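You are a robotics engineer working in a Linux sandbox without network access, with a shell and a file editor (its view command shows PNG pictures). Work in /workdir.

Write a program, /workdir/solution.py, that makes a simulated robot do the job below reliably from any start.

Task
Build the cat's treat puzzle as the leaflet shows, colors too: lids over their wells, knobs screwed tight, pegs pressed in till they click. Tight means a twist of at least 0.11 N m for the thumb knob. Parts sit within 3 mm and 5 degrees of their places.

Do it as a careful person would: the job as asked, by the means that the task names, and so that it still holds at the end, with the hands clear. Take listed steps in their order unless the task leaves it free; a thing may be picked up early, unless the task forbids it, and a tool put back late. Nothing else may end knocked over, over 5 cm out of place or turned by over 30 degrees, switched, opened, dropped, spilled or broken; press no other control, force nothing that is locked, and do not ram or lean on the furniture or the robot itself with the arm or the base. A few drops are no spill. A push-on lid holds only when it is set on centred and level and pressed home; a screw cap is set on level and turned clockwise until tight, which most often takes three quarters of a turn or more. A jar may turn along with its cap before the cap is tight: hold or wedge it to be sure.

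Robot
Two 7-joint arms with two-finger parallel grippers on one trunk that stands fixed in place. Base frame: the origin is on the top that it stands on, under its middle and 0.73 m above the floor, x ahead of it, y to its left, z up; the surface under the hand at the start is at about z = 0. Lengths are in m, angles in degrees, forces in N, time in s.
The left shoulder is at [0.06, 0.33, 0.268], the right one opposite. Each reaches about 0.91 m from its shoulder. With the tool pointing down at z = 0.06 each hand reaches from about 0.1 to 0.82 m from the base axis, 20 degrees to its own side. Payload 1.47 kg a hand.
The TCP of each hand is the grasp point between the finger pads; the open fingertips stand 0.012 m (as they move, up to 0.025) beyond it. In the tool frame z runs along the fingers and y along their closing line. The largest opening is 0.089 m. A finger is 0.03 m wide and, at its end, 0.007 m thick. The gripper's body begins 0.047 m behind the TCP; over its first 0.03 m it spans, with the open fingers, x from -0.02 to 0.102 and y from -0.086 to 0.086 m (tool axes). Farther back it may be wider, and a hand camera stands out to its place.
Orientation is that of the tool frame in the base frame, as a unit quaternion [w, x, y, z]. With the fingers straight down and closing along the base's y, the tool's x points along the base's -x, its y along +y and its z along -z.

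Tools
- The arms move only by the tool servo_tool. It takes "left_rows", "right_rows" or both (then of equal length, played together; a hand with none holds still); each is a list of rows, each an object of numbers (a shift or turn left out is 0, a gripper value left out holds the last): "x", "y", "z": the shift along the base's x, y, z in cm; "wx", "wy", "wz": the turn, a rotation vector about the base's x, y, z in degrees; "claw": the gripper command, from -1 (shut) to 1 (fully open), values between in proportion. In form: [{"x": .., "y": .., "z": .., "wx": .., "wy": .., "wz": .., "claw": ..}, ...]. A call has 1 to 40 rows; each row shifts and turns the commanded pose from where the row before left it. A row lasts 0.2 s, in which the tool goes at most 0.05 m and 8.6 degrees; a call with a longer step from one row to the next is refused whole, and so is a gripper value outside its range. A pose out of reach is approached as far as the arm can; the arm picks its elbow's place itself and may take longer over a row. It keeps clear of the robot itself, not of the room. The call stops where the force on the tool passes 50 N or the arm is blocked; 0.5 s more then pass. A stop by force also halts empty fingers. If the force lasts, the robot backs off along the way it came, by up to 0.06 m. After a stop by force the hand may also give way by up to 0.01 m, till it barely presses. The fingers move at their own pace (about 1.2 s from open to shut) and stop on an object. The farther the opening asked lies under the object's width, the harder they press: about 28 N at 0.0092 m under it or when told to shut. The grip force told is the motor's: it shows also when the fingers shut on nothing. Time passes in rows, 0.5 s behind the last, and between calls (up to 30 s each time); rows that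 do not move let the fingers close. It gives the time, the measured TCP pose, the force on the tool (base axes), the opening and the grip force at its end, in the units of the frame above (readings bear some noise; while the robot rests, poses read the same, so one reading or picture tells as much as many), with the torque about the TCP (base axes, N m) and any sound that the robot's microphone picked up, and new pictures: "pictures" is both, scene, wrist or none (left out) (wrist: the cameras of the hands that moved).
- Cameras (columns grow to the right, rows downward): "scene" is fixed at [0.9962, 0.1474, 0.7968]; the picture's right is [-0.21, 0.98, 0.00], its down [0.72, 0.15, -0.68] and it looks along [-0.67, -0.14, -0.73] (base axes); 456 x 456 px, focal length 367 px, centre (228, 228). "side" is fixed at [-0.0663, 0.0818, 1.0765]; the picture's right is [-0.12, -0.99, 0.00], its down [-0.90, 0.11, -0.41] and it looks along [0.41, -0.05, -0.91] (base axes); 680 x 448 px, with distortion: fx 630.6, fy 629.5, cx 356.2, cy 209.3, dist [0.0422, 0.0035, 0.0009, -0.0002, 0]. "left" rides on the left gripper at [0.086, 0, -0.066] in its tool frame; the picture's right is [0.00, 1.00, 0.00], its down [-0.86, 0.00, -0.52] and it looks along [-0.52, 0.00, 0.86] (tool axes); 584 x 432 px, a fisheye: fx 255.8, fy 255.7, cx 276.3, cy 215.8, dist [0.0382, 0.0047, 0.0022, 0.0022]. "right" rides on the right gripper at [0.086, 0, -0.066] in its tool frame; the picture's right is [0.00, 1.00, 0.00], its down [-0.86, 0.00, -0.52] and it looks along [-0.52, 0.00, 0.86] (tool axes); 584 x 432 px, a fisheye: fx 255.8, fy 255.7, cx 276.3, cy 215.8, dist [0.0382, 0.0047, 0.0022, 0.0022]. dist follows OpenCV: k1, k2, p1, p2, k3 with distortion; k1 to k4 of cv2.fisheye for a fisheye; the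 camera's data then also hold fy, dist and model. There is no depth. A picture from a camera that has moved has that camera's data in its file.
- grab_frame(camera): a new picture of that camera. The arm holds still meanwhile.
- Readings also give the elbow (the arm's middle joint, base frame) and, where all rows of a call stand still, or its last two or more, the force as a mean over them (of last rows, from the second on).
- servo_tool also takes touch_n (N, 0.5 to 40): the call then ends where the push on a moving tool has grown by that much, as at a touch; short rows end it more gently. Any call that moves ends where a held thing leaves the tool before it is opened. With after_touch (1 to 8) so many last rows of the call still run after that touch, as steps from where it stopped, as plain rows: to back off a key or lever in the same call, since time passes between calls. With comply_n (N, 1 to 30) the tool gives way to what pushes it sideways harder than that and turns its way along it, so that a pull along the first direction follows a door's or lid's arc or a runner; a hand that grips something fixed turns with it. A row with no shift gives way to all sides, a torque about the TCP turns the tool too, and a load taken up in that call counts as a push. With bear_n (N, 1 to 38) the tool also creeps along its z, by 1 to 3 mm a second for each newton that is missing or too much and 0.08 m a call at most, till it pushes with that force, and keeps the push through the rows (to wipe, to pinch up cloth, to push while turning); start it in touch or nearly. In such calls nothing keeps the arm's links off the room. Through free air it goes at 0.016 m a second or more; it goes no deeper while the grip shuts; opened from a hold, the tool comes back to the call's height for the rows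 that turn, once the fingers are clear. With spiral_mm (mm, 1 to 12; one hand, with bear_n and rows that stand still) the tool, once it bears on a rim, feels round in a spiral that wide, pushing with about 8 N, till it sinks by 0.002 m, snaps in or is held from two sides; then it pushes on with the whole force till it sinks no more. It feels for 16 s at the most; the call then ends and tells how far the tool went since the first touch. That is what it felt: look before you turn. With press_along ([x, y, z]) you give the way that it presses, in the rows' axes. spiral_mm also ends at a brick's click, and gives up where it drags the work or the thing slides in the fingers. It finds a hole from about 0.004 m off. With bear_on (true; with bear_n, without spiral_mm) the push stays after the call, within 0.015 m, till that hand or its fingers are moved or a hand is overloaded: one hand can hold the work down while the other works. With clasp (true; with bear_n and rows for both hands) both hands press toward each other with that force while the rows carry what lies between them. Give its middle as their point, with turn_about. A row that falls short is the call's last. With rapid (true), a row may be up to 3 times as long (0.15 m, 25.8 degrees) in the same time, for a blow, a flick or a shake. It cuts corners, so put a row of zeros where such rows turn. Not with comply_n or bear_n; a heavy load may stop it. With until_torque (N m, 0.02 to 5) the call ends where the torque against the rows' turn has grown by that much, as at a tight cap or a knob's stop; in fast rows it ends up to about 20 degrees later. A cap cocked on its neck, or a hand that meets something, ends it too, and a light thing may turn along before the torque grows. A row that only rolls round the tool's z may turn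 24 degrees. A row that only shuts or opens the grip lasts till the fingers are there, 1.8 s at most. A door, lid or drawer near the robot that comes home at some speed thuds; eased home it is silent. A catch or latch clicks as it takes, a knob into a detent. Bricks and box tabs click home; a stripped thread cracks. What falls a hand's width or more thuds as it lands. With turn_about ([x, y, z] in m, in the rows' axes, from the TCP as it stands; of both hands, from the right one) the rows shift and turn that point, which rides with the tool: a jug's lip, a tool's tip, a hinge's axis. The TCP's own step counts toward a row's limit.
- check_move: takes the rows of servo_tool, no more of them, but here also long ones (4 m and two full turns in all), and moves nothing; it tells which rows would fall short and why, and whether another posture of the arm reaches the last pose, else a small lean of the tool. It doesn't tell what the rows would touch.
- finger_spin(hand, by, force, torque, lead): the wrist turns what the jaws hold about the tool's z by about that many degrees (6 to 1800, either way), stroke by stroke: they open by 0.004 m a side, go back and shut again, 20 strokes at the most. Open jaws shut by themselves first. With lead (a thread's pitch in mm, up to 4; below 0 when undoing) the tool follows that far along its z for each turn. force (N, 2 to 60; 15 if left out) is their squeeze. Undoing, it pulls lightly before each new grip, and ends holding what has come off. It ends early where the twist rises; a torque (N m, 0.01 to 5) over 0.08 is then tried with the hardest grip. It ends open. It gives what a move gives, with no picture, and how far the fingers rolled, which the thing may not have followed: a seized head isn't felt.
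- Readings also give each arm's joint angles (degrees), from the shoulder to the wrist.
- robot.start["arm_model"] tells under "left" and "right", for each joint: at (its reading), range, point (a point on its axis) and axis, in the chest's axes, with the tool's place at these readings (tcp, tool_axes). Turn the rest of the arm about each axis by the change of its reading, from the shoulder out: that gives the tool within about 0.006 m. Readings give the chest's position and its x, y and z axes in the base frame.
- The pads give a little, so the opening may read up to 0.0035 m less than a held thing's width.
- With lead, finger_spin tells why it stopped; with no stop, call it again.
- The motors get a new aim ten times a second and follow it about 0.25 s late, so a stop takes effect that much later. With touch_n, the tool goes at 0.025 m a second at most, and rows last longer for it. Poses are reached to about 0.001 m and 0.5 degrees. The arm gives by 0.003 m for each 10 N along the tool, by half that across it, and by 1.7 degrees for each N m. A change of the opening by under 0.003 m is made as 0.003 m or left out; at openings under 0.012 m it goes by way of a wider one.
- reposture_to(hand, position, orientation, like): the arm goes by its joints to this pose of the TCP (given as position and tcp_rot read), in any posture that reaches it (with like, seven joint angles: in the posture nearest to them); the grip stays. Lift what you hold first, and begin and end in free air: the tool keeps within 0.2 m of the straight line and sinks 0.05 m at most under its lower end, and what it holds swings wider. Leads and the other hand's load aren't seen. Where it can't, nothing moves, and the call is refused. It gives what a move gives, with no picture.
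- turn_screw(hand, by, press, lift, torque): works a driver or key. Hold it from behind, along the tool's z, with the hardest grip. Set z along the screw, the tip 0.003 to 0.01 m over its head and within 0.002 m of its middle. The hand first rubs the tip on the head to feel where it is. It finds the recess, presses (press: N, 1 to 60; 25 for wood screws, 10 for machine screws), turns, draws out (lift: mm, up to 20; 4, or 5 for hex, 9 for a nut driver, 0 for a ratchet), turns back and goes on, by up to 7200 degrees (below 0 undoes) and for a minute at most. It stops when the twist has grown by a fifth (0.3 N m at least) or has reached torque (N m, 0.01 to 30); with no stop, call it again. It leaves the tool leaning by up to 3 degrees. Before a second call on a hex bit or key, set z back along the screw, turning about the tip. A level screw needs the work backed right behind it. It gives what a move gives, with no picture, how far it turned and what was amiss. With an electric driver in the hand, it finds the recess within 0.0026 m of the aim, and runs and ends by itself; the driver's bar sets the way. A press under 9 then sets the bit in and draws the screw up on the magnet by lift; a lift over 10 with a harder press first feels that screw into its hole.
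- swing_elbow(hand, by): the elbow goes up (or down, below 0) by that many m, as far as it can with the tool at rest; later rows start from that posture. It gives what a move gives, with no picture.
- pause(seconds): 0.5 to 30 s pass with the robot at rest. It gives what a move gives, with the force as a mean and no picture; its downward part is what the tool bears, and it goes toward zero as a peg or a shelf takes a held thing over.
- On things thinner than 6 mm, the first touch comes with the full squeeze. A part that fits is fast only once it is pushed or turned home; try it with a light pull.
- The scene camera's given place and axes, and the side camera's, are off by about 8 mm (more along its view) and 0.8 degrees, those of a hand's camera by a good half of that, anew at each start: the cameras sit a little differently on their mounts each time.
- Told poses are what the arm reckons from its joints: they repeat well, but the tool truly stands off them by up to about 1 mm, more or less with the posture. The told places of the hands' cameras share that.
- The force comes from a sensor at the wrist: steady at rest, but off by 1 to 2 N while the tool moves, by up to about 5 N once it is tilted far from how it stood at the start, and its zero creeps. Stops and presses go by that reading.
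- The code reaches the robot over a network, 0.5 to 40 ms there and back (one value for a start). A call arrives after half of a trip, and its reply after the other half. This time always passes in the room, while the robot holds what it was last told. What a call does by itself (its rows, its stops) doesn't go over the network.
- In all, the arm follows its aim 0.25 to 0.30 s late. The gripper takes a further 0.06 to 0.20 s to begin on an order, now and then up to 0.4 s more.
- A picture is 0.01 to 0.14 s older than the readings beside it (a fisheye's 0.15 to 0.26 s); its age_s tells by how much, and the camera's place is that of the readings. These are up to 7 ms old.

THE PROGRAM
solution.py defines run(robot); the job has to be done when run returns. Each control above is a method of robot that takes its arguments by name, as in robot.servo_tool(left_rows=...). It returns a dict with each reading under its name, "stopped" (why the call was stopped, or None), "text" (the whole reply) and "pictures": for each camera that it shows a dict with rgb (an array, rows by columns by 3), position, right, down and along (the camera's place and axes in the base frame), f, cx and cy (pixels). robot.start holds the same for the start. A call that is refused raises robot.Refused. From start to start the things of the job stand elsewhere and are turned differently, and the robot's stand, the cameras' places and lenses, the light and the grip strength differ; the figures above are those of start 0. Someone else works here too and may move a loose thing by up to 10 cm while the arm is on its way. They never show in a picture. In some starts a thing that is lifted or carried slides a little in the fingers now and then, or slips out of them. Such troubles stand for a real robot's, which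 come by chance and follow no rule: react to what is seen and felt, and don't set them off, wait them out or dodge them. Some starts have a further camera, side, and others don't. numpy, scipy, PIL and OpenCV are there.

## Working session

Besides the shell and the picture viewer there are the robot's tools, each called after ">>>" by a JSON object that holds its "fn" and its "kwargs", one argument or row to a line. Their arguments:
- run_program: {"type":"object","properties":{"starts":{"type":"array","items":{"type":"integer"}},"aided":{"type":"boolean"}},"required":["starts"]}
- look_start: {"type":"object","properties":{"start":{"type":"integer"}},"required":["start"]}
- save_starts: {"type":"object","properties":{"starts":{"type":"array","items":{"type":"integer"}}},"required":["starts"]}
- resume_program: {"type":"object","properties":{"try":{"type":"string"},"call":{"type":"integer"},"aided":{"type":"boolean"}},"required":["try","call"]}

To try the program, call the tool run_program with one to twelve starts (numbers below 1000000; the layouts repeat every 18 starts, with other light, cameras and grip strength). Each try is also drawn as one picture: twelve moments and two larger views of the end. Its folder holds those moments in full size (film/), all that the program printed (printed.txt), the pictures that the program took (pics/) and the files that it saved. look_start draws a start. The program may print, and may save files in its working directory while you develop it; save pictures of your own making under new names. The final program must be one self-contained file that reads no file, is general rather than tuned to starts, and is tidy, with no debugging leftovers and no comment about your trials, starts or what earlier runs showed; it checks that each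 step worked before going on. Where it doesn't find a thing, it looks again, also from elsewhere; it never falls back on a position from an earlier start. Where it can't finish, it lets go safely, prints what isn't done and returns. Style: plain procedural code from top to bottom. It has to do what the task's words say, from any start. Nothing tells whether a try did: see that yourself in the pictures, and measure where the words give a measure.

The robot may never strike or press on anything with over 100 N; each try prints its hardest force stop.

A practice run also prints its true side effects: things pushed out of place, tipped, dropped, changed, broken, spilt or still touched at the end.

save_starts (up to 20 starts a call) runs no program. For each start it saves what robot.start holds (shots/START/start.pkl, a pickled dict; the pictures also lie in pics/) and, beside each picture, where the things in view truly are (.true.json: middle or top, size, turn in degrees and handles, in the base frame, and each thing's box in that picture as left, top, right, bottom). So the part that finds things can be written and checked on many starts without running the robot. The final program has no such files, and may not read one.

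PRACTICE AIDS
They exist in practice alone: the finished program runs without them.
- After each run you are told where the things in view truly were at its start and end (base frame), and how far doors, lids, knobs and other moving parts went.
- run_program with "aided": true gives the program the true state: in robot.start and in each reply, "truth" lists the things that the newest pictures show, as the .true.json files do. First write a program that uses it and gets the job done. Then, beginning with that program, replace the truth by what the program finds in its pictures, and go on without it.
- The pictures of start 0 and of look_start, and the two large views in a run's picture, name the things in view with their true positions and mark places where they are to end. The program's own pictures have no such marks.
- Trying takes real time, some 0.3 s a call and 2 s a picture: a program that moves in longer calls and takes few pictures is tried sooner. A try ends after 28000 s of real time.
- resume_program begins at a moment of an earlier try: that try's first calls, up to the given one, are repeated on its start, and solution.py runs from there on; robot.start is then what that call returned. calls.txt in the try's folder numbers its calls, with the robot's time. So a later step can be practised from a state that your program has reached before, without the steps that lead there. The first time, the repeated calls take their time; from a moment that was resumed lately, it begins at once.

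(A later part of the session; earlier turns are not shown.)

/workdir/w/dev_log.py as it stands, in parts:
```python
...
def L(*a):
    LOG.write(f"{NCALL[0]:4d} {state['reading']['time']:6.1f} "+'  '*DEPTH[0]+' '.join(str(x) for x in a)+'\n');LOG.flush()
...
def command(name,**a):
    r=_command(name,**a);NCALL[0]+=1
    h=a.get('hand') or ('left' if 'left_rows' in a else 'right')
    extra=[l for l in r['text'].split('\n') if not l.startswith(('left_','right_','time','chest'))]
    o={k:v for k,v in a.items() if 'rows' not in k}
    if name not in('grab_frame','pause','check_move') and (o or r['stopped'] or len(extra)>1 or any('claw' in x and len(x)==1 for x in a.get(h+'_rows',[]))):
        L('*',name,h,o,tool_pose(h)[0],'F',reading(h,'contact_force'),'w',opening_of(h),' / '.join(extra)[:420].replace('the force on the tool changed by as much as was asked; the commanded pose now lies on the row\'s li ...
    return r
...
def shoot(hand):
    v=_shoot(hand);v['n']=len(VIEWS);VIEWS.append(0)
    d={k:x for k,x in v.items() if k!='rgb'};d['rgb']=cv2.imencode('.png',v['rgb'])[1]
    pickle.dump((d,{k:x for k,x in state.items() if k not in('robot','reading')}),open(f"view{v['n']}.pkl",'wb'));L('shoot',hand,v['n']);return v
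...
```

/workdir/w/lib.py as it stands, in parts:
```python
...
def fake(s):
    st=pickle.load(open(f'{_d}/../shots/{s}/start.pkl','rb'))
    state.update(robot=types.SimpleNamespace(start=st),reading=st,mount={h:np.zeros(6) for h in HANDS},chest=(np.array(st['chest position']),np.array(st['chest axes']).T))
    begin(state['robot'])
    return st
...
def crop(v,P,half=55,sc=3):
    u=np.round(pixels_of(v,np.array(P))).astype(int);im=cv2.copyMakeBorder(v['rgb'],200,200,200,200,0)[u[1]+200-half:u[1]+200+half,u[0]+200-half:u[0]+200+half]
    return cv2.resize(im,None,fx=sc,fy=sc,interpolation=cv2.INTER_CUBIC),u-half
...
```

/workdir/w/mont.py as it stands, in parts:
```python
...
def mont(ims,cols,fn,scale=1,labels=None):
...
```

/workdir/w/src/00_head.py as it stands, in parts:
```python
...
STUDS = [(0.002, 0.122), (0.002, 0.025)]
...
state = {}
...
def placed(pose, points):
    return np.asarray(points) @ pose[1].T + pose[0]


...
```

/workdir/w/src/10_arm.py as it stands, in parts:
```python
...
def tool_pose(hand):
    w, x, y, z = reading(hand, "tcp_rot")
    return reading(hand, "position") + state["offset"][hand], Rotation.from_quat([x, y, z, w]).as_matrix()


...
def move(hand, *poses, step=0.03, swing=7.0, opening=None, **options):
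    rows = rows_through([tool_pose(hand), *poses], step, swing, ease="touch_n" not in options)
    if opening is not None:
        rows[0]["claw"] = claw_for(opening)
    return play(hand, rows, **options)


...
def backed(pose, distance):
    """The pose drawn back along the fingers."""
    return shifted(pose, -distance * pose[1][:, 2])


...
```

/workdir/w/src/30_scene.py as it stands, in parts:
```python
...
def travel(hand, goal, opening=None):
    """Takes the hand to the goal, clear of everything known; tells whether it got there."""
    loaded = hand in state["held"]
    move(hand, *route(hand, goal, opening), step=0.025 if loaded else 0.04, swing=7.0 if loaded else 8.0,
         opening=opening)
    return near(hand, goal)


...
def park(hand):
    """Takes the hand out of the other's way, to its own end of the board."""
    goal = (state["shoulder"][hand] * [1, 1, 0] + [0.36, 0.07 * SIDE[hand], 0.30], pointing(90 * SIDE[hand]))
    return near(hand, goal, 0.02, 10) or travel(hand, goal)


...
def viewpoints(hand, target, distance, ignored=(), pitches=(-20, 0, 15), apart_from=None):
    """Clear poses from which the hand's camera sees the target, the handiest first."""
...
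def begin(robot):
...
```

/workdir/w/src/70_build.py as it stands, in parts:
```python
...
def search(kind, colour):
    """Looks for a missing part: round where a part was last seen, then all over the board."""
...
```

```bash
cd /workdir/runs/009_start0; head -5 calls.txt | cut -c1-300; grep "bear_n" log.txt | sed 's/joints allow a turn[^/]*//' | cut -c100-700; echo; grep -v "best_grasp\|shoot\|fit <genexpr" log.txt | sed 's/joints allow a turn[^/]*//' | awk '$1>=60 && $1<=130' | cut -c1-260 | grep -v "fit measure"
```

```text
1 6.0 s servo_tool
2 8.0 s servo_tool
3 9.2 s pause
4 9.2 s grab_frame
5 12.2 s servo_tool
647 0.1725 0.0827] F [ 0.3 -0.1  0.1] w 0.0281 right / the right tool went since the first touch: [-0.0017, -0.0005, -0.0001] / stopped in row 5 (right hand): it sank and bears again, or is held from two sides; the commanded pose is now the measured one
07 0.1517 0.0656] F [ 1.7 -1.   6.8] w 0.0421 left / the left tool went since the first touch: [-0.0014, 0.0006, -0.0015]
21 0.0686 0.0678] F [-0.3  2.5  9.8] w 0.0416 left / the left tool went since the first touch: [-0.001, 0.0009, -0.0008]
996 -0.0084  0.0671] F [ 0.7  0.2 11.8] w 0.0421 left / the left tool went since the first touch: [-0.003, -0.0001, -0.0014]
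347 -0.0714  0.0593] F [ 0.3 -0.6 -0.5] w 0.0181 left / the left tool went since the first touch: [0.001, -0.0016, -0.0269] / heard: snap / stopped in row 5 (left hand): it sank and bears again, or is held from two sides; the commanded pose is now the measured one
    -0.0306  0.0798] F [ 1.9 -1.3  7.4] w 0.0181 left / the left tool went since the first touch: [-0.0038, -0.0004, -0.0055]
72 0.0056 0.0946] F [2.3 1.6 7.3] w 0.0181 left / the left tool went since the first touch: [-0.0014, -0.0007, -0.0059]
627 -0.0747  0.06  ] F [-0.6  1.1  0. ] w 0.0175 left / the left tool went since the first touch: [-0.0031, -0.003, -0.0474] / stopped in row 5 (left hand): it sank and bears again, or is held from two sides; the commanded pose is now the measured one
19 0.164  0.1103] F [ 0.1 -0.1 -0.7] w 0.02 left / the left tool went since the first touch: [0.0003, 0.0037, -0.0139] / stopped in row 5 (left hand): it sank and bears again, or is held from two sides; the commanded pose is now the measured one
52 0.0846 0.1091] F [-10.8  -1.    9.5] w 0.02 left / the left tool went since the first touch: [0.0033, 0.0016, -0.0014]

  62  106.1 < read_leaflet ((red,yellow,blue),(tall peg,short peg,short peg,tall peg)) cpu0.2 
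  62  106.1 > build (<step lid teal [0.002 0.082 0.   ]>)
  62  106.1   > pick (right,<teal lid [ 0.3597 -0.348   0.0149] tilt2.3 yaw-13.1>,<step lid teal [0.002 0.082 0.   ]>,<build w0.042 c0.24 room6.7 op0.054>)
  65  111.2     confirmed True <teal lid [ 0.3596 -0.3484  0.0146] tilt0.5 yaw-13.4>
  68  116.3     confirmed True <teal lid [ 0.3595 -0.3482  0.0149] tilt0.7 yaw-13.5>
  68  116.3     > close_on (right,<teal lid [ 0.3595 -0.3482  0.0149] tilt0.7 yaw-13.5>,<build w0.042 c0.11 room5.7 op0.054>)
  70  120.4       * servo_tool right {'touch_n': 4} [ 0.3464 -0.3455  0.0345] F [-0.2  0.  -0.1] w 0.054 right 
  71  122.3       * servo_tool right {} [ 0.3464 -0.3454  0.0347] F [-0.2 -0.2  0. ] w 0.0416 right 
  71  122.3     < close_on True cpu0.0 grip [-2.9032  0.     25.8612] axis [ 0.0021  0.0063 -1.    ] x [ 1.     -0.0009  0.0021]
  72  123.9   < pick <build w0.042 c0.11 room5.7 op0.054> cpu0.5 
  72  123.9   > set_in (right,<step lid teal [0.002 0.082 0.   ]>)
  72  123.9     > line_up (right,<step lid teal [0.002 0.082 0.   ]>)
  75  131.3       measure_grip True grip [-4.331  -0.082  25.8041] axis [ 0.0069  0.0072 -1.    ] x [ 0.9999 -0.0113  0.0068]
  75  131.3       measure_base True [0.3639 0.0511 0.0331] [ 0.01 -0.06 -0.16]
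  78  133.7     < line_up [[0.3661 0.1372 0.059 ] tilt0.6 yaw-90.8] cpu0.2 
  78  133.7     > lower_in (right,[[0.3661 0.1372 0.059 ] tilt0.6 yaw-90.8],10)
  79  136.7       * servo_tool right {'touch_n': 4} [0.3661 0.1372 0.0594] F [-0.2  0.1  0.4] w 0.0416 right / stopped in row 11 (right hand): TOUCH
  79  136.7     < lower_in None cpu0.0 
  80  137.8     * servo_tool right {} [0.3661 0.1371 0.0592] F [-0.3  0.   0. ] w 0.05 right 
  83  140.6     measure_base True [0.3643 0.0512 0.0329] [ 0.01 -0.06 -0.19]
  83  140.6     fit set_in [0.84] moved [ 0.1 -0.   0. ] [-0.9  0.2 -0.4]
  83  140.6   < set_in True cpu0.3 
  83  140.6 < build True cpu0.9 
  83  140.6 > build (<step lid teal [ 0.002 -0.015  0.   ]>)
  83  140.6   > pick (right,<teal lid [ 0.5538 -0.323   0.0122] tilt15.2 yaw-119.6>,<step lid teal [ 0.002 -0.015  0.   ]>,<build w0.042 c0.48 room6.1 op0.054>)
  86  145.8     confirmed True <teal lid [ 0.5538 -0.3243  0.0115] tilt14.6 yaw-119.3>
  89  149.4     confirmed True <teal lid [ 0.5536 -0.3228  0.0132] tilt14.8 yaw-118.7>
  89  149.4     > close_on (right,<teal lid [ 0.5536 -0.3228  0.0132] tilt14.8 yaw-118.7>,<build w0.042 c0.23 room5.9 op0.054>)
  91  153.3       * servo_tool right {'touch_n': 4} [ 0.5637 -0.3128  0.0328] F [-0.1  0.  -0.1] w 0.054 right 
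  92  154.7       * servo_tool right {} [ 0.5638 -0.3128  0.0331] F [ 0.1 -0.1  0.2] w 0.0416 right 
  92  154.7     < close_on True cpu0.0 grip [ 4.3329  0.     27.5029] axis [-0.0013 -0.0015 -1.    ] x [-1.     -0.0037  0.0013]
  93  156.2   < pick <build w0.042 c0.23 room5.9 op0.054> cpu0.5 
  93  156.2   > set_in (right,<step lid teal [ 0.002 -0.015  0.   ]>)
  93  156.2     > line_up (right,<step lid teal [ 0.002 -0.015  0.   ]>)
  96  164.8       measure_grip True grip [ 5.1588  0.422  28.8324] axis [ 0.0269 -0.0013 -0.9996] x [-0.9994 -0.0201 -0.0269]
  96  164.8       measure_base True [0.3639 0.0511 0.0332] [ 0.01 -0.06 -0.16]
  98  166.6     < line_up [[0.3661 0.042  0.0619] tilt1.5 yaw91.0] cpu0.2 
  98  166.6     > lower_in (right,[[0.3661 0.042  0.0619] tilt1.5 yaw91.0],10)
  99  169.4       * servo_tool right {'touch_n': 4} [0.3665 0.0421 0.0628] F [-0.7  0.   0.3] w 0.0413 right / stopped in row 11 (right hand): TOUCH
  99  169.4     < lower_in None cpu0.0 
 100  170.4     * servo_tool right {} [0.3665 0.042  0.0627] F [-0.3  0.  -0.1] w 0.05 right 
 103  173.3     measure_base True [0.364  0.0512 0.0331] [ 0.01 -0.06 -0.16]
 103  173.3     fit set_in [0.18] moved [ 0.7 -1.2  2.1] [-0.8  0.3  0.1]
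 103  173.3   < set_in True cpu0.3 
 103  173.3 < build True cpu0.9 
 103  173.3 > build (<step knob white [0.002 0.122 0.012]>)
 103  173.3   > pick (right,<white knob [ 0.2196 -0.1316  0.019 ] tilt1.9 yaw3.7>,<step knob white [0.002 0.122 0.012]>,<build w0.028 c0.31 room8.0 op0.040>)
 106  180.7     confirmed True <white knob [ 0.2184 -0.1316  0.0183] tilt1.2 yaw5.2>
 109  184.0     confirmed True <white knob [ 0.218  -0.1317  0.0178] tilt3.7 yaw7.6>
 109  184.0     > close_on (right,<white knob [ 0.218  -0.1317  0.0178] tilt3.7 yaw7.6>,<build w0.028 c0.13 room6.2 op0.040>)
 111  188.9       * servo_tool right {'touch_n': 4} [ 0.2182 -0.131   0.0377] F [-0.1  0.3  0. ] w 0.0405 right 
 112  190.3       * servo_tool right {} [ 0.2182 -0.1308  0.0378] F [0.1 0.2 0.2] w 0.0284 right 
 112  190.3     < close_on True cpu0.0 grip [-0.4914  0.     29.9479] axis [ 0.0028  0.0015 -1.    ] x [ 0.4974 -0.8675  0.0001]
 113  191.8   < pick <build w0.028 c0.13 room6.2 op0.040> cpu0.6 
 113  191.8   > set_in (right,<step knob white [0.002 0.122 0.012]>)
 113  191.8     > line_up (right,<step knob white [0.002 0.122 0.012]>)
 116  198.1       measure_grip True grip [-1.375   0.018  29.7178] axis [ 0.0078  0.     -1.    ] x [ 0.4934 -0.8698  0.0038]
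 116  198.1       measure_base True [0.3636 0.0513 0.033 ] [ 0.01 -0.06 -0.16]
 119  200.6     < line_up [[0.3659 0.1722 0.0747] tilt0.4 yaw89.4] cpu0.3 
 119  200.6     > lower_in (right,[[0.3659 0.1722 0.0747] tilt0.4 yaw89.4],10)
 120  202.0       * servo_tool right {'touch_n': 4} [0.3657 0.1726 0.0829] F [ 1.   1.7 -2.7] w 0.0281 right / stopped in row 4 (right hand): TOUCH
 121  210.8       * servo_tool right {'bear_n': 10, 'spiral_mm': 4, 'press_along': [0, 0, -1]} [0.3647 0.1725 0.0827] F [ 0.3 -0.1  0.1] w 0.0281 right / the right tool went since the first touch: [-0.0017, -0.0005, -0.0001] / stopped in row 5 (right hand): it
 121  210.8     < lower_in None cpu0.0 
 122  271.7     * finger_spin right {'hand': 'right', 'by': 1800, 'lead': 1.25, 'torque': 0.16} [0.365  0.1734 0.08  ] F [-0.3  0.2  0. ] w 0.0421 fingers rolled: 940.0 / strokes: 6
 123  272.6     * servo_tool right {} [0.365  0.1733 0.08  ] F [-0.4  0.   0. ] w 0.0359 right 
 126  275.4     measure_base True [0.3638 0.0509 0.033 ] [ 0.01 -0.06  0.02]
 126  275.4     fit set_in [0.57] moved [1.3 1.4 3.3] [-6.1  2.1 -0.9]
 126  275.4   < set_in True cpu0.5 
 126  275.4 < build True cpu4.4 
 126  275.4 > build (<step knob white [0.002 0.025 0.012]>)
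 126  275.4   > pick (right,<white knob [ 0.2121 -0.2444  0.0189] tilt0.4 yaw-4.5>,<step knob white [0.002 0.025 0.012]>,<move w0.028 c1.97 room8.6 op0.040>)
 129  284.5     confirmed True <white knob [ 0.2109 -0.2448  0.018 ] tilt2.1 yaw-5.7>
```

```bash
cd /workdir; python3 - <<'E'
import json,glob
for f in sorted(glob.glob('shots/0/pics/*.true.json'))[:4]:
    d=json.load(open(f));print(f,d.keys())
    if 'scene' in f:
        for t in d['things']: print(t)
E
ls runs/009_start0/film; cat runs/009_start0/printed.txt; ls runs
```

```text
shots/0/pics/000_left.true.json dict_keys(['time_s', 'things'])
shots/0/pics/000_right.true.json dict_keys(['time_s', 'things'])
shots/0/pics/000_scene.true.json dict_keys(['time_s', 'things'])
{'name': 'treat cup', 'centre': [0.206, 0.254, 0.028], 'size': [0.042, 0.042, 0.038], 'yaw': 70.0, 'tilt': 0, 'foot_top_z': [0.009, 0.047], 'box': [313, 211, 330, 230]}
{'name': 'treat cup', 'centre': [0.206, 0.095, 0.028], 'size': [0.042, 0.042, 0.038], 'yaw': -101.0, 'tilt': 0, 'foot_top_z': [0.009, 0.047], 'box': [260, 203, 275, 221]}
{'name': 'treat cup', 'centre': [0.253, 0.356, 0.028], 'size': [0.042, 0.042, 0.038], 'yaw': 134.0, 'tilt': 0, 'foot_top_z': [0.009, 0.047], 'box': [347, 228, 366, 247]}
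{'name': 'swivel lid', 'centre': [0.554, -0.324, 0.013], 'size': [0.074, 0.041, 0.012], 'yaw': 61.0, 'tilt': 14, 'foot_top_z': [-0.002, 0.028], 'box': [75, 272, 99, 295]}
{'name': 'swivel lid', 'centre': [0.361, -0.35, 0.015], 'size': [0.074, 0.041, 0.012], 'yaw': 167.0, 'tilt': 0, 'foot_top_z': [0.009, 0.021], 'box': [99, 218, 121, 237]}
{'name': 'forked post', 'centre': [0.475, 0.35, 0.059], 'size': [0.02, 0.02, 0.1], 'yaw': -90.0, 'tilt': 0, 'foot_top_z': [0.009, 0.109], 'box': [350, 280, 369, 309]}
{'name': 'forked post', 'centre': [0.475, 0.28, 0.059], 'size': [0.02, 0.02, 0.1], 'yaw': -90.0, 'tilt': 0, 'foot_top_z': [0.009, 0.109], 'box': [321, 275, 338, 304]}
{'name': 'tipping drum', 'centre': [0.326, 0.447, 0.045], 'size': [0.106, 0.042, 0.072], 'yaw': -176.0, 'tilt': 0, 'foot_top_z': [0.009, 0.081], 'box': [382, 240, 407, 273]}
{'name': 'tall peg', 'centre': [0.491, -0.097, 0.018], 'size': [0.018, 0.018, 0.067], 'yaw': 125.0, 'tilt': 90, 'foot_top_z': [0.007, 0.029], 'box': [172, 267, 184, 289]}
{'name': 'short peg', 'centre': [0.339, -0.218, 0.018], 'size': [0.018, 0.018, 0.05], 'yaw': 51.0, 'tilt': 90, 'foot_top_z': [0.009, 0.027], 'box': [146, 223, 162, 234]}
{'name': 'short peg', 'centre': [0.429, -0.347, 0.018], 'size': [0.018, 0.018, 0.05], 'yaw': -114.0, 'tilt': 90, 'foot_top_z': [0.008, 0.028], 'box': [91, 237, 108, 251]}
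{'name': 'tall peg', 'centre': [0.377, -0.247, 0.018], 'size': [0.018, 0.018, 0.067], 'yaw': 86.0, 'tilt': 90, 'foot_top_z': [0.008, 0.028], 'box': [133, 227, 147, 246]}
{'name': 'thumb knob', 'centre': [0.22, -0.133, 0.019], 'size': [0.028, 0.028, 0.02], 'yaw': 33.0, 'tilt': 0, 'foot_top_z': [0.009, 0.029], 'box': [189, 201, 199, 211]}
{'name': 'thumb knob', 'centre': [0.213, -0.246, 0.019], 'size': [0.028, 0.028, 0.02], 'yaw': 65.0, 'tilt': 0, 'foot_top_z': [0.009, 0.029], 'box': [155, 194, 165, 204]}
{'name': 'puzzle base', 'centre': [0.365, 0.05, 0.033], 'size': [0.3, 0.2, 0.049], 'yaw': -90.0, 'tilt': 0, 'foot_top_z': [0.009, 0.058], 'box': [180, 214, 301, 292]}
{'name': 'treat puzzle leaflet', 'centre': [0.657, 0.05, 0.133], 'size': [0.42, 0.193, 0.265], 'yaw': -90.0, 'tilt': 0, 'foot_top_z': [0.0, 0.265], 'box': [91, 289, 338, 419]}
shots/0/pics/000_side.true.json dict_keys(['time_s', 'things'])
00_0s.png
01_37s.png
02_75s.png
03_139s.png
04_201s.png
05_365s.png
06_518s.png
07_745s.png
08_974s.png
09_1208s.png
10_1418s.png
11_1583s.png
Not done: knob
Not done: drum
002_start3
003_start0
004_start0
005_start0
006_start0
006_start12
006_start5
007_start0
008_start1
008_start12
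008_start17
008_start2
008_start3
008_start4
008_start6
009_start0
```

View /workdir/runs/009_start0/film.png

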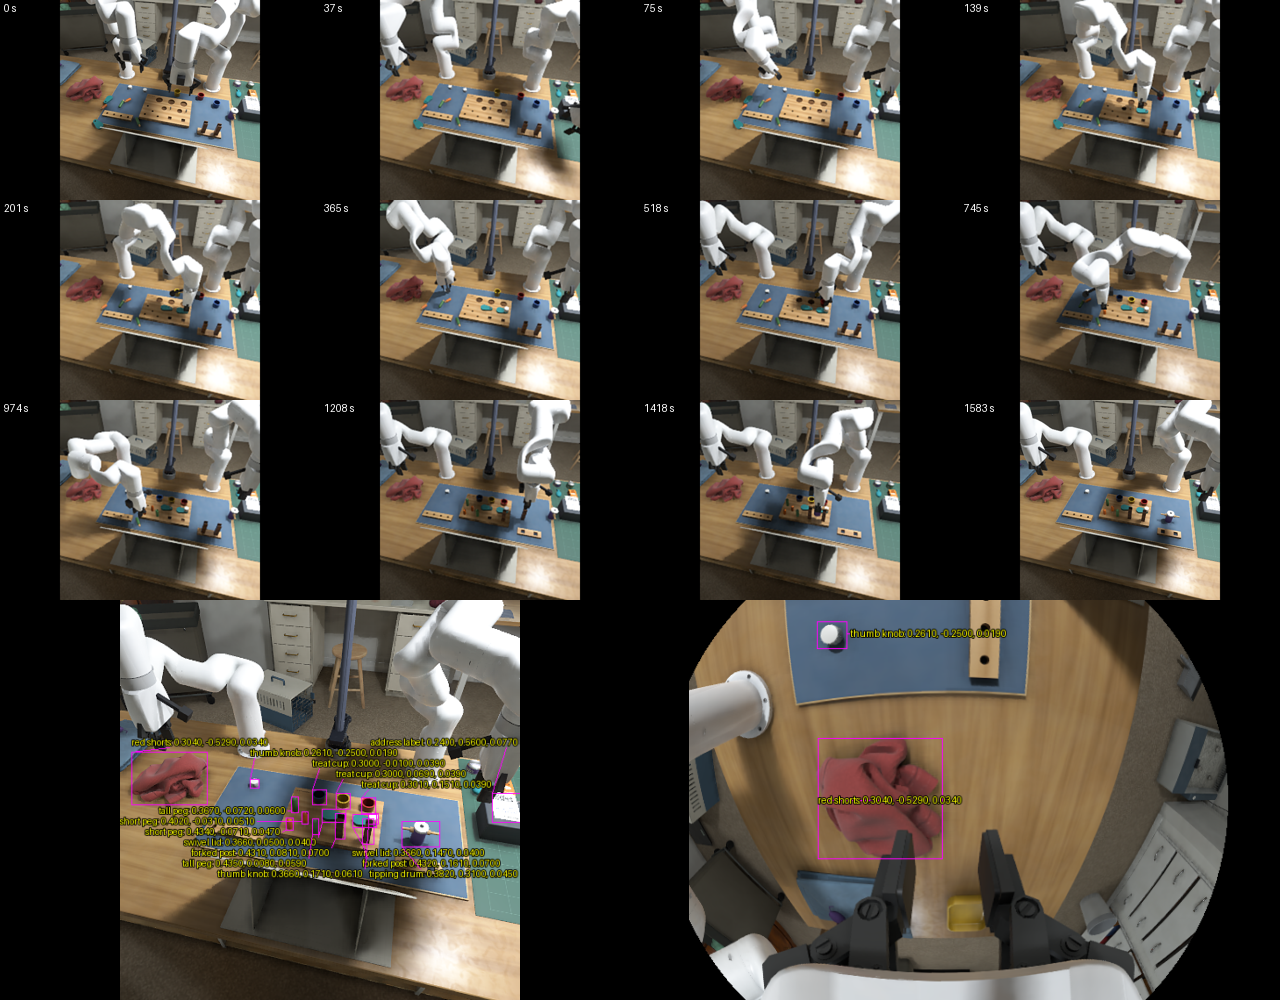

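```bash
cd /workdir/w; cat >> lib.py <<'E'

def loadview(run,n,start=None):
    import re
    d,st=pickle.load(open(f'{_d}/../runs/{run}/view{n}.pkl','rb'))
    if 'robot' not in state: fake(int(re.search(r'start(\d+)',run).group(1))%18 if start is None else start)
    state.update(st);d['rgb']=cv2.imdecode(d['rgb'],1);return d
def save(im,name='v.png'): cv2.imwrite(_d+'/'+name,im[...,::-1])
E
cat mont.py; grep -n "shoot\|fit set_in\|measure_grip [TF]" ../runs/009_start0/log.txt | awk '{printf "%s ", $0; print ""}' | grep -B1 "fit set_in\|measure_grip" | grep -v "^--" | cut -c1-90 | awk '{$1="";print}' | paste - - | cut -c1-140 | head -70
```

```text
import cv2,numpy as np
def mont(ims,cols,fn,scale=1,labels=None):
    ims=[cv2.resize(np.ascontiguousarray(i[:,:,::-1]),None,fx=scale,fy=scale,interpolation=cv2.INTER_CUBIC if scale>1 else cv2.INTER_AREA) for i in ims]
    H=max(i.shape[0] for i in ims);W=max(i.shape[1] for i in ims)
    out=np.zeros((H*((len(ims)+cols-1)//cols),W*cols,3),np.uint8)
    for k,i in enumerate(ims):
        cv2.putText(i,str(labels[k] if labels else k),(3,16),0,0.55,(0,255,255),1,cv2.LINE_AA)
        out[k//cols*H:k//cols*H+i.shape[0],k%cols*W:k%cols*W+i.shape[1]]=i
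    cv2.imwrite(fn,out)
 75 131.3 shoot right 22	 75 131.3 measure_grip True grip [-4.331 -0.082 25.8041] axis [ 0.0069 0.007
 83 140.6 shoot right 23	 83 140.6 fit set_in [0.84] moved [ 0.1 -0. 0. ] [-0.9 0.2 -0.4]
 96 164.8 shoot right 26	 96 164.8 measure_grip True grip [ 5.1588 0.422 28.8324] axis [ 0.0269 -0.001
 103 173.3 shoot right 27	 103 173.3 fit set_in [0.18] moved [ 0.7 -1.2 2.1] [-0.8 0.3 0.1]
 116 198.1 shoot right 30	 116 198.1 measure_grip True grip [-1.375 0.018 29.7178] axis [ 0.0078 0.
 126 275.4 shoot right 31	 126 275.4 fit set_in [0.57] moved [1.3 1.4 3.3] [-6.1 2.1 -0.9]
 251 496.5 shoot left 48	 251 496.5 measure_grip True grip [ 1.5989 0.3636 46.5748] axis [-0.0008 0.01
 260 522.6 shoot left 49	 260 522.6 fit set_in [0.52] moved [ 1.6 -1.5 9.6] [-2. -1.6 3.3]
 273 541.0 shoot left 52	 273 541.0 measure_grip True grip [-0.3104 0.85 49.0257] axis [ 0.0032 0.00
 281 566.2 shoot left 53	 281 566.2 fit set_in [0.54] moved [-2.4 -2.3 8.9] [-0.6 -0.4 -2.7]
 328 647.0 shoot left 60	 328 647.0 measure_grip True grip [ 3.6324 0.4289 46.2869] axis [-0.0261 0.01
 337 673.7 shoot left 61	 337 673.7 fit set_in [0.36] moved [-2.3 7.8 -9.2] [ -1.3 -10.4 1.1]
 353 700.7 shoot right 64	 353 700.7 measure_grip True grip [ 9.9956 -0.0426 18.4558] axis [-0.9998 0.0156
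 367 733.9 shoot left 66	 367 733.9 measure_grip True grip [-1.174 0.7206 54.9953] axis [ 0.0291 -0.00
 376 746.4 shoot left 67	 376 746.4 fit set_in [0.73] moved [-0.4 1. -0.8] [-1.5 -0.7 -2.6]
 408 797.9 shoot right 72	 408 797.9 measure_grip True grip [11.5904 0.077 16.9983] axis [-0.9995 0.0073
 413 814.7 shoot right 73	 413 814.7 measure_grip True grip [11.3766 0.3852 17.6875] axis [-1. -0.0025
 425 840.6 shoot left 75	 425 840.6 measure_grip True grip [ 0.3167 0.172 54.7371] axis [ 0.0412 0.00
 434 866.1 shoot left 76	 434 866.1 fit set_in [0.63] moved [-1.2 -0.3 3.5] [-0.4 -4.2 2.3]
 451 898.3 shoot right 79	 451 898.3 measure_grip True grip [28.4105 -0.5033 19.2903] axis [-0.9979 0.0286
 466 934.7 shoot left 81	 466 934.7 measure_grip True grip [-5.7776 -0.0973 75.1998] axis [-0.0016 0.00
 469 937.3 shoot left 82	 469 937.3 measure_grip True grip [-5.3754 0.0006 75.0091] axis [-0.0031 0.01
 478 963.2 shoot left 83	 478 963.2 fit set_in [0.39] moved [-0.1 -0.7 1.6] [ 2.7 1.3 -0.1]
 494 996.2 shoot right 86	 494 996.2 measure_grip True grip [27.3295 -0.2314 18.0096] axis [-0.9979 0.0244
 506 1025.6 shoot left 88	 506 1025.6 measure_grip True grip [-4.3759 0.7399 77.0665] axis [ 0.0423 0.00
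 509 1028.2 shoot left 89	 509 1028.2 measure_grip True grip [-5.104 0.8395 77.3429] axis [ 0.0413 0.01
 517 1052.3 shoot left 90	 517 1052.3 fit set_in [0.47] moved [-0.2 -1. 2.5] [ 2.7 -1.7 1. ]
 532 1087.4 shoot left 93	 532 1087.4 measure_grip True grip [-2.7048 0.3601 90.3276] axis [ 0.0085 0.00
 539 1104.4 shoot left 94	 539 1104.4 fit set_in [0.51] moved [0.4 1.2 4.2] [ 0.5 0. -0.9]
 555 1140.1 shoot left 97	 555 1140.1 measure_grip True grip [ 0.4066 0.1275 90.5912] axis [-0.0214 0.00
 558 1148.2 shoot left 98	 558 1148.2 measure_grip True grip [ 3.0145 -0.1548 95.9535] axis [-0.0555 -0.00
 577 1189.9 shoot left 101	 577 1189.9 measure_grip True grip [-6.1789 0.2874 95.8562] axis [ 0.0441 0.01
 580 1197.9 shoot left 102	 580 1197.9 measure_grip False grip [-6.1789 0.2874 95.8562] axis [ 0.0441 0.0
 597 1237.5 shoot left 105	 597 1237.5 measure_grip True grip [-1.4542 -0.043 90.1931] axis [ 0.0074 0.01
 600 1245.5 shoot left 106	 600 1245.5 measure_grip True grip [-0.1212 -0.0651 90.781 ] axis [-0.0045 -0.00
 603 1248.5 shoot left 107	 603 1248.5 measure_grip True grip [ 0.1196 -0.2923 90.9374] axis [-0.0169 -0.00
 612 1274.7 shoot left 108	 612 1274.7 fit set_in [0.6] moved [-0.1 -2.5 2.6] [ 0.5 -0.2 1.4]
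 626 1309.0 shoot left 111	 626 1309.0 measure_grip True grip [ 2.0633 0.0625 69.5619] axis [-0.0036 -0.01
 629 1317.1 shoot left 112	 629 1317.1 measure_grip True grip [ 0.3281 0.1749 69.2338] axis [ 0.0026 0.01
 649 1363.7 shoot left 115	 649 1363.7 measure_grip True grip [-2.2568 0.2195 68.9095] axis [ 0.0069 0.0
 652 1371.9 shoot left 116	 652 1371.9 measure_grip True grip [-0.1583 0.2321 69.1967] axis [-0.003 -0.0
 669 1410.7 shoot left 119	 669 1410.7 measure_grip True grip [-2.3217 0.4171 68.0948] axis [ 0.0058 0.0
 672 1419.0 shoot left 120	 672 1419.0 measure_grip True grip [ 0.0233 0.547 68.5701] axis [-0.0029 -0.0
 691 1460.2 shoot left 123	 691 1460.2 measure_grip True grip [-1.861 0.5709 69.4183] axis [ 0.0031 0.0
 694 1468.6 shoot left 124	 694 1468.6 measure_grip True grip [-0.1069 0.2111 69.7925] axis [-0.0037 -0.0
 713 1509.2 shoot left 127	 713 1509.2 measure_grip True grip [-2.2745 0.5865 68.9288] axis [ 0.0021 0.0
 716 1517.5 shoot left 128	 716 1517.5 measure_grip True grip [-0.3525 0.2221 69.069 ] axis [-0.0018 -0.0
 735 1558.8 shoot left 131	 735 1558.8 measure_grip True grip [-0.6675 0.2394 68.5729] axis [-0.0135 0.0
 738 1567.2 shoot left 132	 738 1567.2 measure_grip True grip [ 0.4209 -0.0764 69.5399] axis [-0.0101 -0.0
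```

```bash
cd /workdir/w; cat > t20.py <<'E'
from lib import *
import sys
run=sys.argv[1];ns=list(map(int,sys.argv[2].split(',')))
ims=[]
for n in ns:
    v=loadview(run,n);ims.append(v['rgb'][60:400,110:450])
mont(ims,4,'v.png',1.3,ns)
E
python3 t20.py 009_start0 22,26,27,30,31,48,61,66,81,93,97,111
```

```text
(no output)
```

View /workdir/w/v.png

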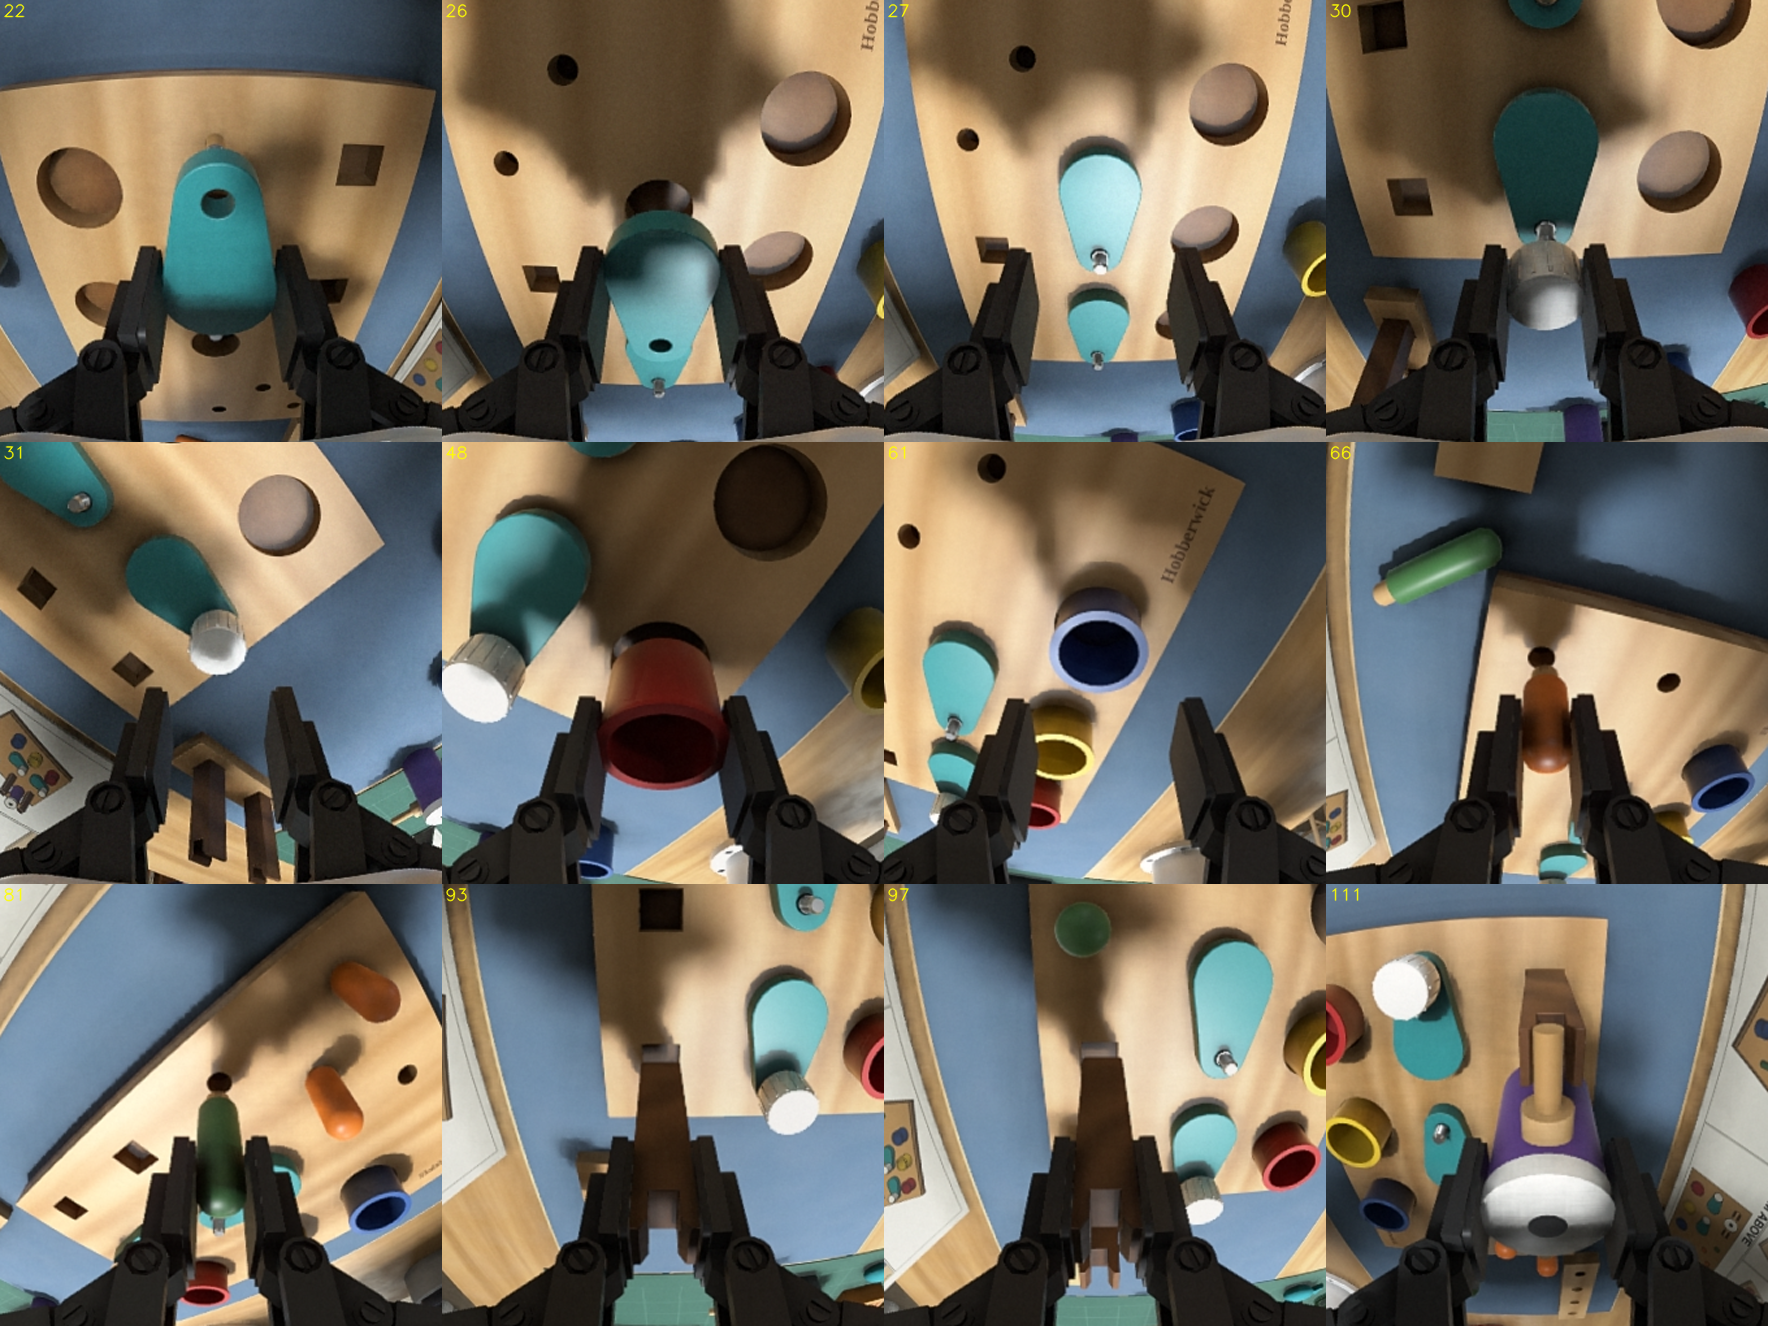

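```bash
cd /workdir/w; cat dev_e2.py mk.sh; sed -n 118,127p ../runs/009_start0/calls.txt; sed -n 430,436p ../runs/009_start0/calls.txt; grep -n "shoot" ../runs/009_start0/log.txt | sed -n '30,33p;76,78p'
```

```text
import pickle,time
_ts=take_stock
def take_stock(views,fallen=False):
    pickle.dump(([{k:v for k,v in w.items() if k not in('tints','soft')} for w in views],{k:v for k,v in state.items() if k not in('robot','reading')}),open('survey.pkl','wb'))
def run(robot):
    begin(robot)
    print(find_base([as_view(h,robot.start['pictures'][h]) for h in HANDS]))
    print(survey(),state['offset'],state['base'][0],state['board'][0],state['reading']['time'])
    state['surveyed']=False
    P=chained(state['board'],(LEAFLET_FOOT,turn(0,LEAFLET_LEAN,0)))
    v=look_at('right',placed(P,(0,-0.10,0.05)),0.17,pitches=(0,15))
    pickle.dump(v,open('leaflet.pkl','wb'))
#!/bin/bash
cd /workdir/w; cat src/*.py $@ > ../solution.py; python3 -m py_compile ../solution.py; rm -rf ../__pycache__
118 199.8 s servo_tool
119 200.6 s servo_tool
120 202.0 s servo_tool
121 210.8 s servo_tool
122 271.7 s finger_spin
123 272.6 s servo_tool
124 274.2 s servo_tool
125 275.4 s pause
126 275.4 s grab_frame
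127 283.4 s servo_tool
430 861.6 s servo_tool
431 863.2 s servo_tool
432 865.0 s servo_tool
433 866.1 s pause
434 866.2 s grab_frame
435 870.6 s servo_tool
436 873.3 s servo_tool
118: 109  184.0     shoot right 29
129: 116  198.1       shoot right 30
146: 126  275.4     shoot right 31
154: 129  284.5     shoot right 32
559: 425  840.6       shoot left 75
575: 434  866.1     shoot left 76
584: 438  874.5     shoot right 77
```

```bash
cd /workdir/w; cat > dev_res.py <<'E'
def restore(robot,run,n):
    begin(robot) if 'arm_model' in robot.start else None
    d,st=pickle.load(open(f'/workdir/runs/{run}/view{n}.pkl','rb'))
    state.update(st);state['robot']=robot;state['reading']=robot.start
def show(r): L(' | '.join(l for l in r['text'].split('\n') if not any(k in l for k in('elbow','joint angles','chest'))), [k for k in r if not k.startswith(('left','right','chest'))])
E
cat > dev_e3.py <<'E'
def run(robot):
    print(list(robot.start.keys()))
    restore(robot,'009_start0',31)
    for k in range(3):
        r=command('finger_spin',hand='right',by=900,lead=1.25,torque=0.16);show(r)
    move('right',backed(tool_pose('right'),0.06))
    shoot('right')
    park('right')
    t=placed(state['base'],(*STUDS[0],0.02))
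    for pose in viewpoints('left',t,0.12,pitches=(35,45))[:2]:
        travel('left',pose);shoot('left')
E
./mk.sh dev_log.py dev_res.py dev_e3.py
```

```text
(no output)
```

>>> {"fn": "resume_program", "kwargs": {
  "try": "009_start0",
  "call": 122
}}

```text
start 0: the program ran to its end; ended at 397 s after 13 calls; force stops 0; side effects: none; picture: runs/010_start0/film.png
truly, at the start (base frame, m): treat cup middle [0.206, 0.254, 0.028], turned 70.0 degrees; treat cup middle [0.206, 0.095, 0.028], turned -101.0 degrees; treat cup middle [0.253, 0.356, 0.028], turned 134.0 degrees; swivel lid middle [0.554, -0.324, 0.013], turned 61.0 degrees; swivel lid middle [0.361, -0.35, 0.015], turned 167.0 degrees; forked post middle [0.475, 0.35, 0.059], turned -90.0 degrees; forked post middle [0.475, 0.28, 0.059], turned -90.0 degrees; tipping drum middle [0.326, 0.447, 0.045], turned -176.0 degrees; tall peg middle [0.491, -0.097, 0.018], turned 125.0 degrees; short peg middle [0.339, -0.218, 0.018], turned 51.0 degrees; short peg middle [0.429, -0.347, 0.018], turned -114.0 degrees; tall peg middle [0.377, -0.247, 0.018], turned 86.0 degrees; thumb knob middle [0.22, -0.133, 0.019], turned 33.0 degrees; thumb knob middle [0.213, -0.246, 0.019], turned 65.0 degrees; puzzle base middle [0.365, 0.05, 0.033], turned -90.0 degrees; treat puzzle leaflet middle [0.657, 0.05, 0.133], turned -90.0 degrees
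truly, at the end (base frame, m): treat cup middle [0.206, 0.254, 0.028], turned 70.0 degrees; treat cup middle [0.206, 0.095, 0.028], turned -101.0 degrees; treat cup middle [0.253, 0.356, 0.028], turned 134.0 degrees; swivel lid middle [0.367, 0.05, 0.04], turned -89.0 degrees; swivel lid middle [0.367, 0.148, 0.04], turned -90.0 degrees; forked post middle [0.475, 0.35, 0.059], turned -90.0 degrees; forked post middle [0.475, 0.28, 0.059], turned -90.0 degrees; tipping drum middle [0.326, 0.447, 0.045], turned -176.0 degrees; tall peg middle [0.491, -0.097, 0.018], turned 125.0 degrees; short peg middle [0.34, -0.216, 0.018], turned 52.0 degrees; short peg middle [0.429, -0.347, 0.018], turned -114.0 degrees; tall peg middle [0.377, -0.247, 0.018], turned 86.0 degrees; thumb knob middle [0.366, 0.171, 0.057], turned -12.0 degrees; thumb knob middle [0.213, -0.246, 0.019], turned 65.0 degrees; puzzle base middle [0.365, 0.049, 0.033], turned -90.0 degrees; blue project board middle [0.36, 0.05, 0.013], turned -90.0 degrees
['stopped', 'text', 'time', 'left_position', 'left_tcp_rot', 'left_contact_force', 'left_mean force', 'left_ft_torque', 'left_width', 'left_grip_force', 'left_joint angles', 'left_elbow', 'right_position', 'right_tcp_rot', 'right_contact_force', 'right_mean force', 'right_ft_torque', 'right_width', 'right_grip_force', 'right_joint angles', 'right_elbow', 'chest position', 'chest axes', 'fingers rolled', 'strokes', 'pictures', 'arm_model']
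```

```bash
cd /workdir/w; cut -c1-900 ../runs/010_start0/log.txt; python3 - <<'E'
from lib import *
ims=[]
for n in range(3):
    v=loadview('010_start0',n);ims.append(crop(v,placed(state['base'],(*STUDS[0],0.02)),70,4)[0])
mont(ims,3,'v.png')
E
```

```text
   1  333.3 * finger_spin right {'hand': 'right', 'by': 900, 'lead': 1.25, 'torque': 0.16} [0.3655 0.1735 0.0768] F [-0.1  0.2  0. ] w 0.0421 fingers rolled: 890.0 / strokes: 6
   1  333.3 time: 333.3 | left_position: [0.4205, 0.4002, 0.2997] | left_tcp_rot: [0.0, -0.706, 0.708, 0.0] | left_contact_force: [0.2, 0.0, 0.4] | left_mean force: [-0.12, 0.18, 0.3] | left_ft_torque: [0.0, 0.03, 0.0] | left_width: 0.0888 | left_grip_force: 0.0 | right_position: [0.3667, 0.1712, 0.0769] | right_tcp_rot: [-0.001, -0.479, 0.878, 0.002] | right_contact_force: [-0.1, 0.2, 0.0] | right_mean force: [-0.16, 0.14, -0.04] | right_ft_torque: [-0.04, 0.01, 0.01] | right_width: 0.0421 | right_grip_force: 0.0 | fingers rolled: 890.0 | strokes: 6 ['stopped', 'text', 'time', 'fingers rolled', 'strokes', 'pictures']
   2  369.8 * finger_spin right {'hand': 'right', 'by': 900, 'lead': 1.25, 'torque': 0.16} [0.3655 0.1733 0.076 ] F [-0.1  0.  -0.2] w 0.0424 fingers rolled: 309.0 / strokes: 4 / stopped: the twist at the wrist rose to the torque asked for
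   2  369.8 time: 369.8 | left_position: [0.4205, 0.4002, 0.2997] | left_tcp_rot: [0.0, -0.706, 0.708, 0.0] | left_contact_force: [-0.3, 0.0, 0.1] | left_mean force: [-0.13, 0.06, -0.01] | left_ft_torque: [0.0, -0.04, 0.0] | left_width: 0.0888 | left_grip_force: 0.2 | right_position: [0.3667, 0.171, 0.0761] | right_tcp_rot: [-0.001, 0.909, -0.418, -0.002] | right_contact_force: [-0.1, 0.0, -0.2] | right_mean force: [-0.18, 0.18, -0.05] | right_ft_torque: [-0.01, 0.0, 0.02] | right_width: 0.0424 | right_grip_force: 0.0 | fingers rolled: 309.0 | strokes: 4 | stopped: the twist at the wrist rose to the torque asked for ['stopped', 'text', 'time', 'fingers rolled', 'strokes', 'pictures']
   3  382.1 * finger_spin right {'hand': 'right', 'by': 900, 'lead': 1.25, 'torque': 0.16} [0.3654 0.1734 0.0759] F [-0.2  0.  -0.2] w 0.0413 fingers rolled: 1.0 / strokes: 2 / stopped: the twist at the wrist rose to the torque asked for
   3  382.1 time: 382.1 | left_position: [0.4205, 0.4002, 0.2997] | left_tcp_rot: [0.0, -0.706, 0.708, 0.0] | left_contact_force: [0.1, 0.1, 0.2] | left_mean force: [-0.1, -0.05, 0.04] | left_ft_torque: [-0.02, 0.02, 0.0] | left_width: 0.0888 | left_grip_force: 0.1 | right_position: [0.3666, 0.1711, 0.076] | right_tcp_rot: [-0.001, 0.89, -0.456, -0.003] | right_contact_force: [-0.2, 0.0, -0.2] | right_mean force: [-0.21, 0.07, -0.2] | right_ft_torque: [-0.01, -0.02, 0.0] | right_width: 0.0413 | right_grip_force: 0.0 | fingers rolled: 1.0 | strokes: 2 | stopped: the twist at the wrist rose to the torque asked for ['stopped', 'text', 'time', 'fingers rolled', 'strokes', 'pictures']
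   6  384.6 shoot right 0
  10  394.1 shoot left 1
  13  397.3 shoot left 2
```

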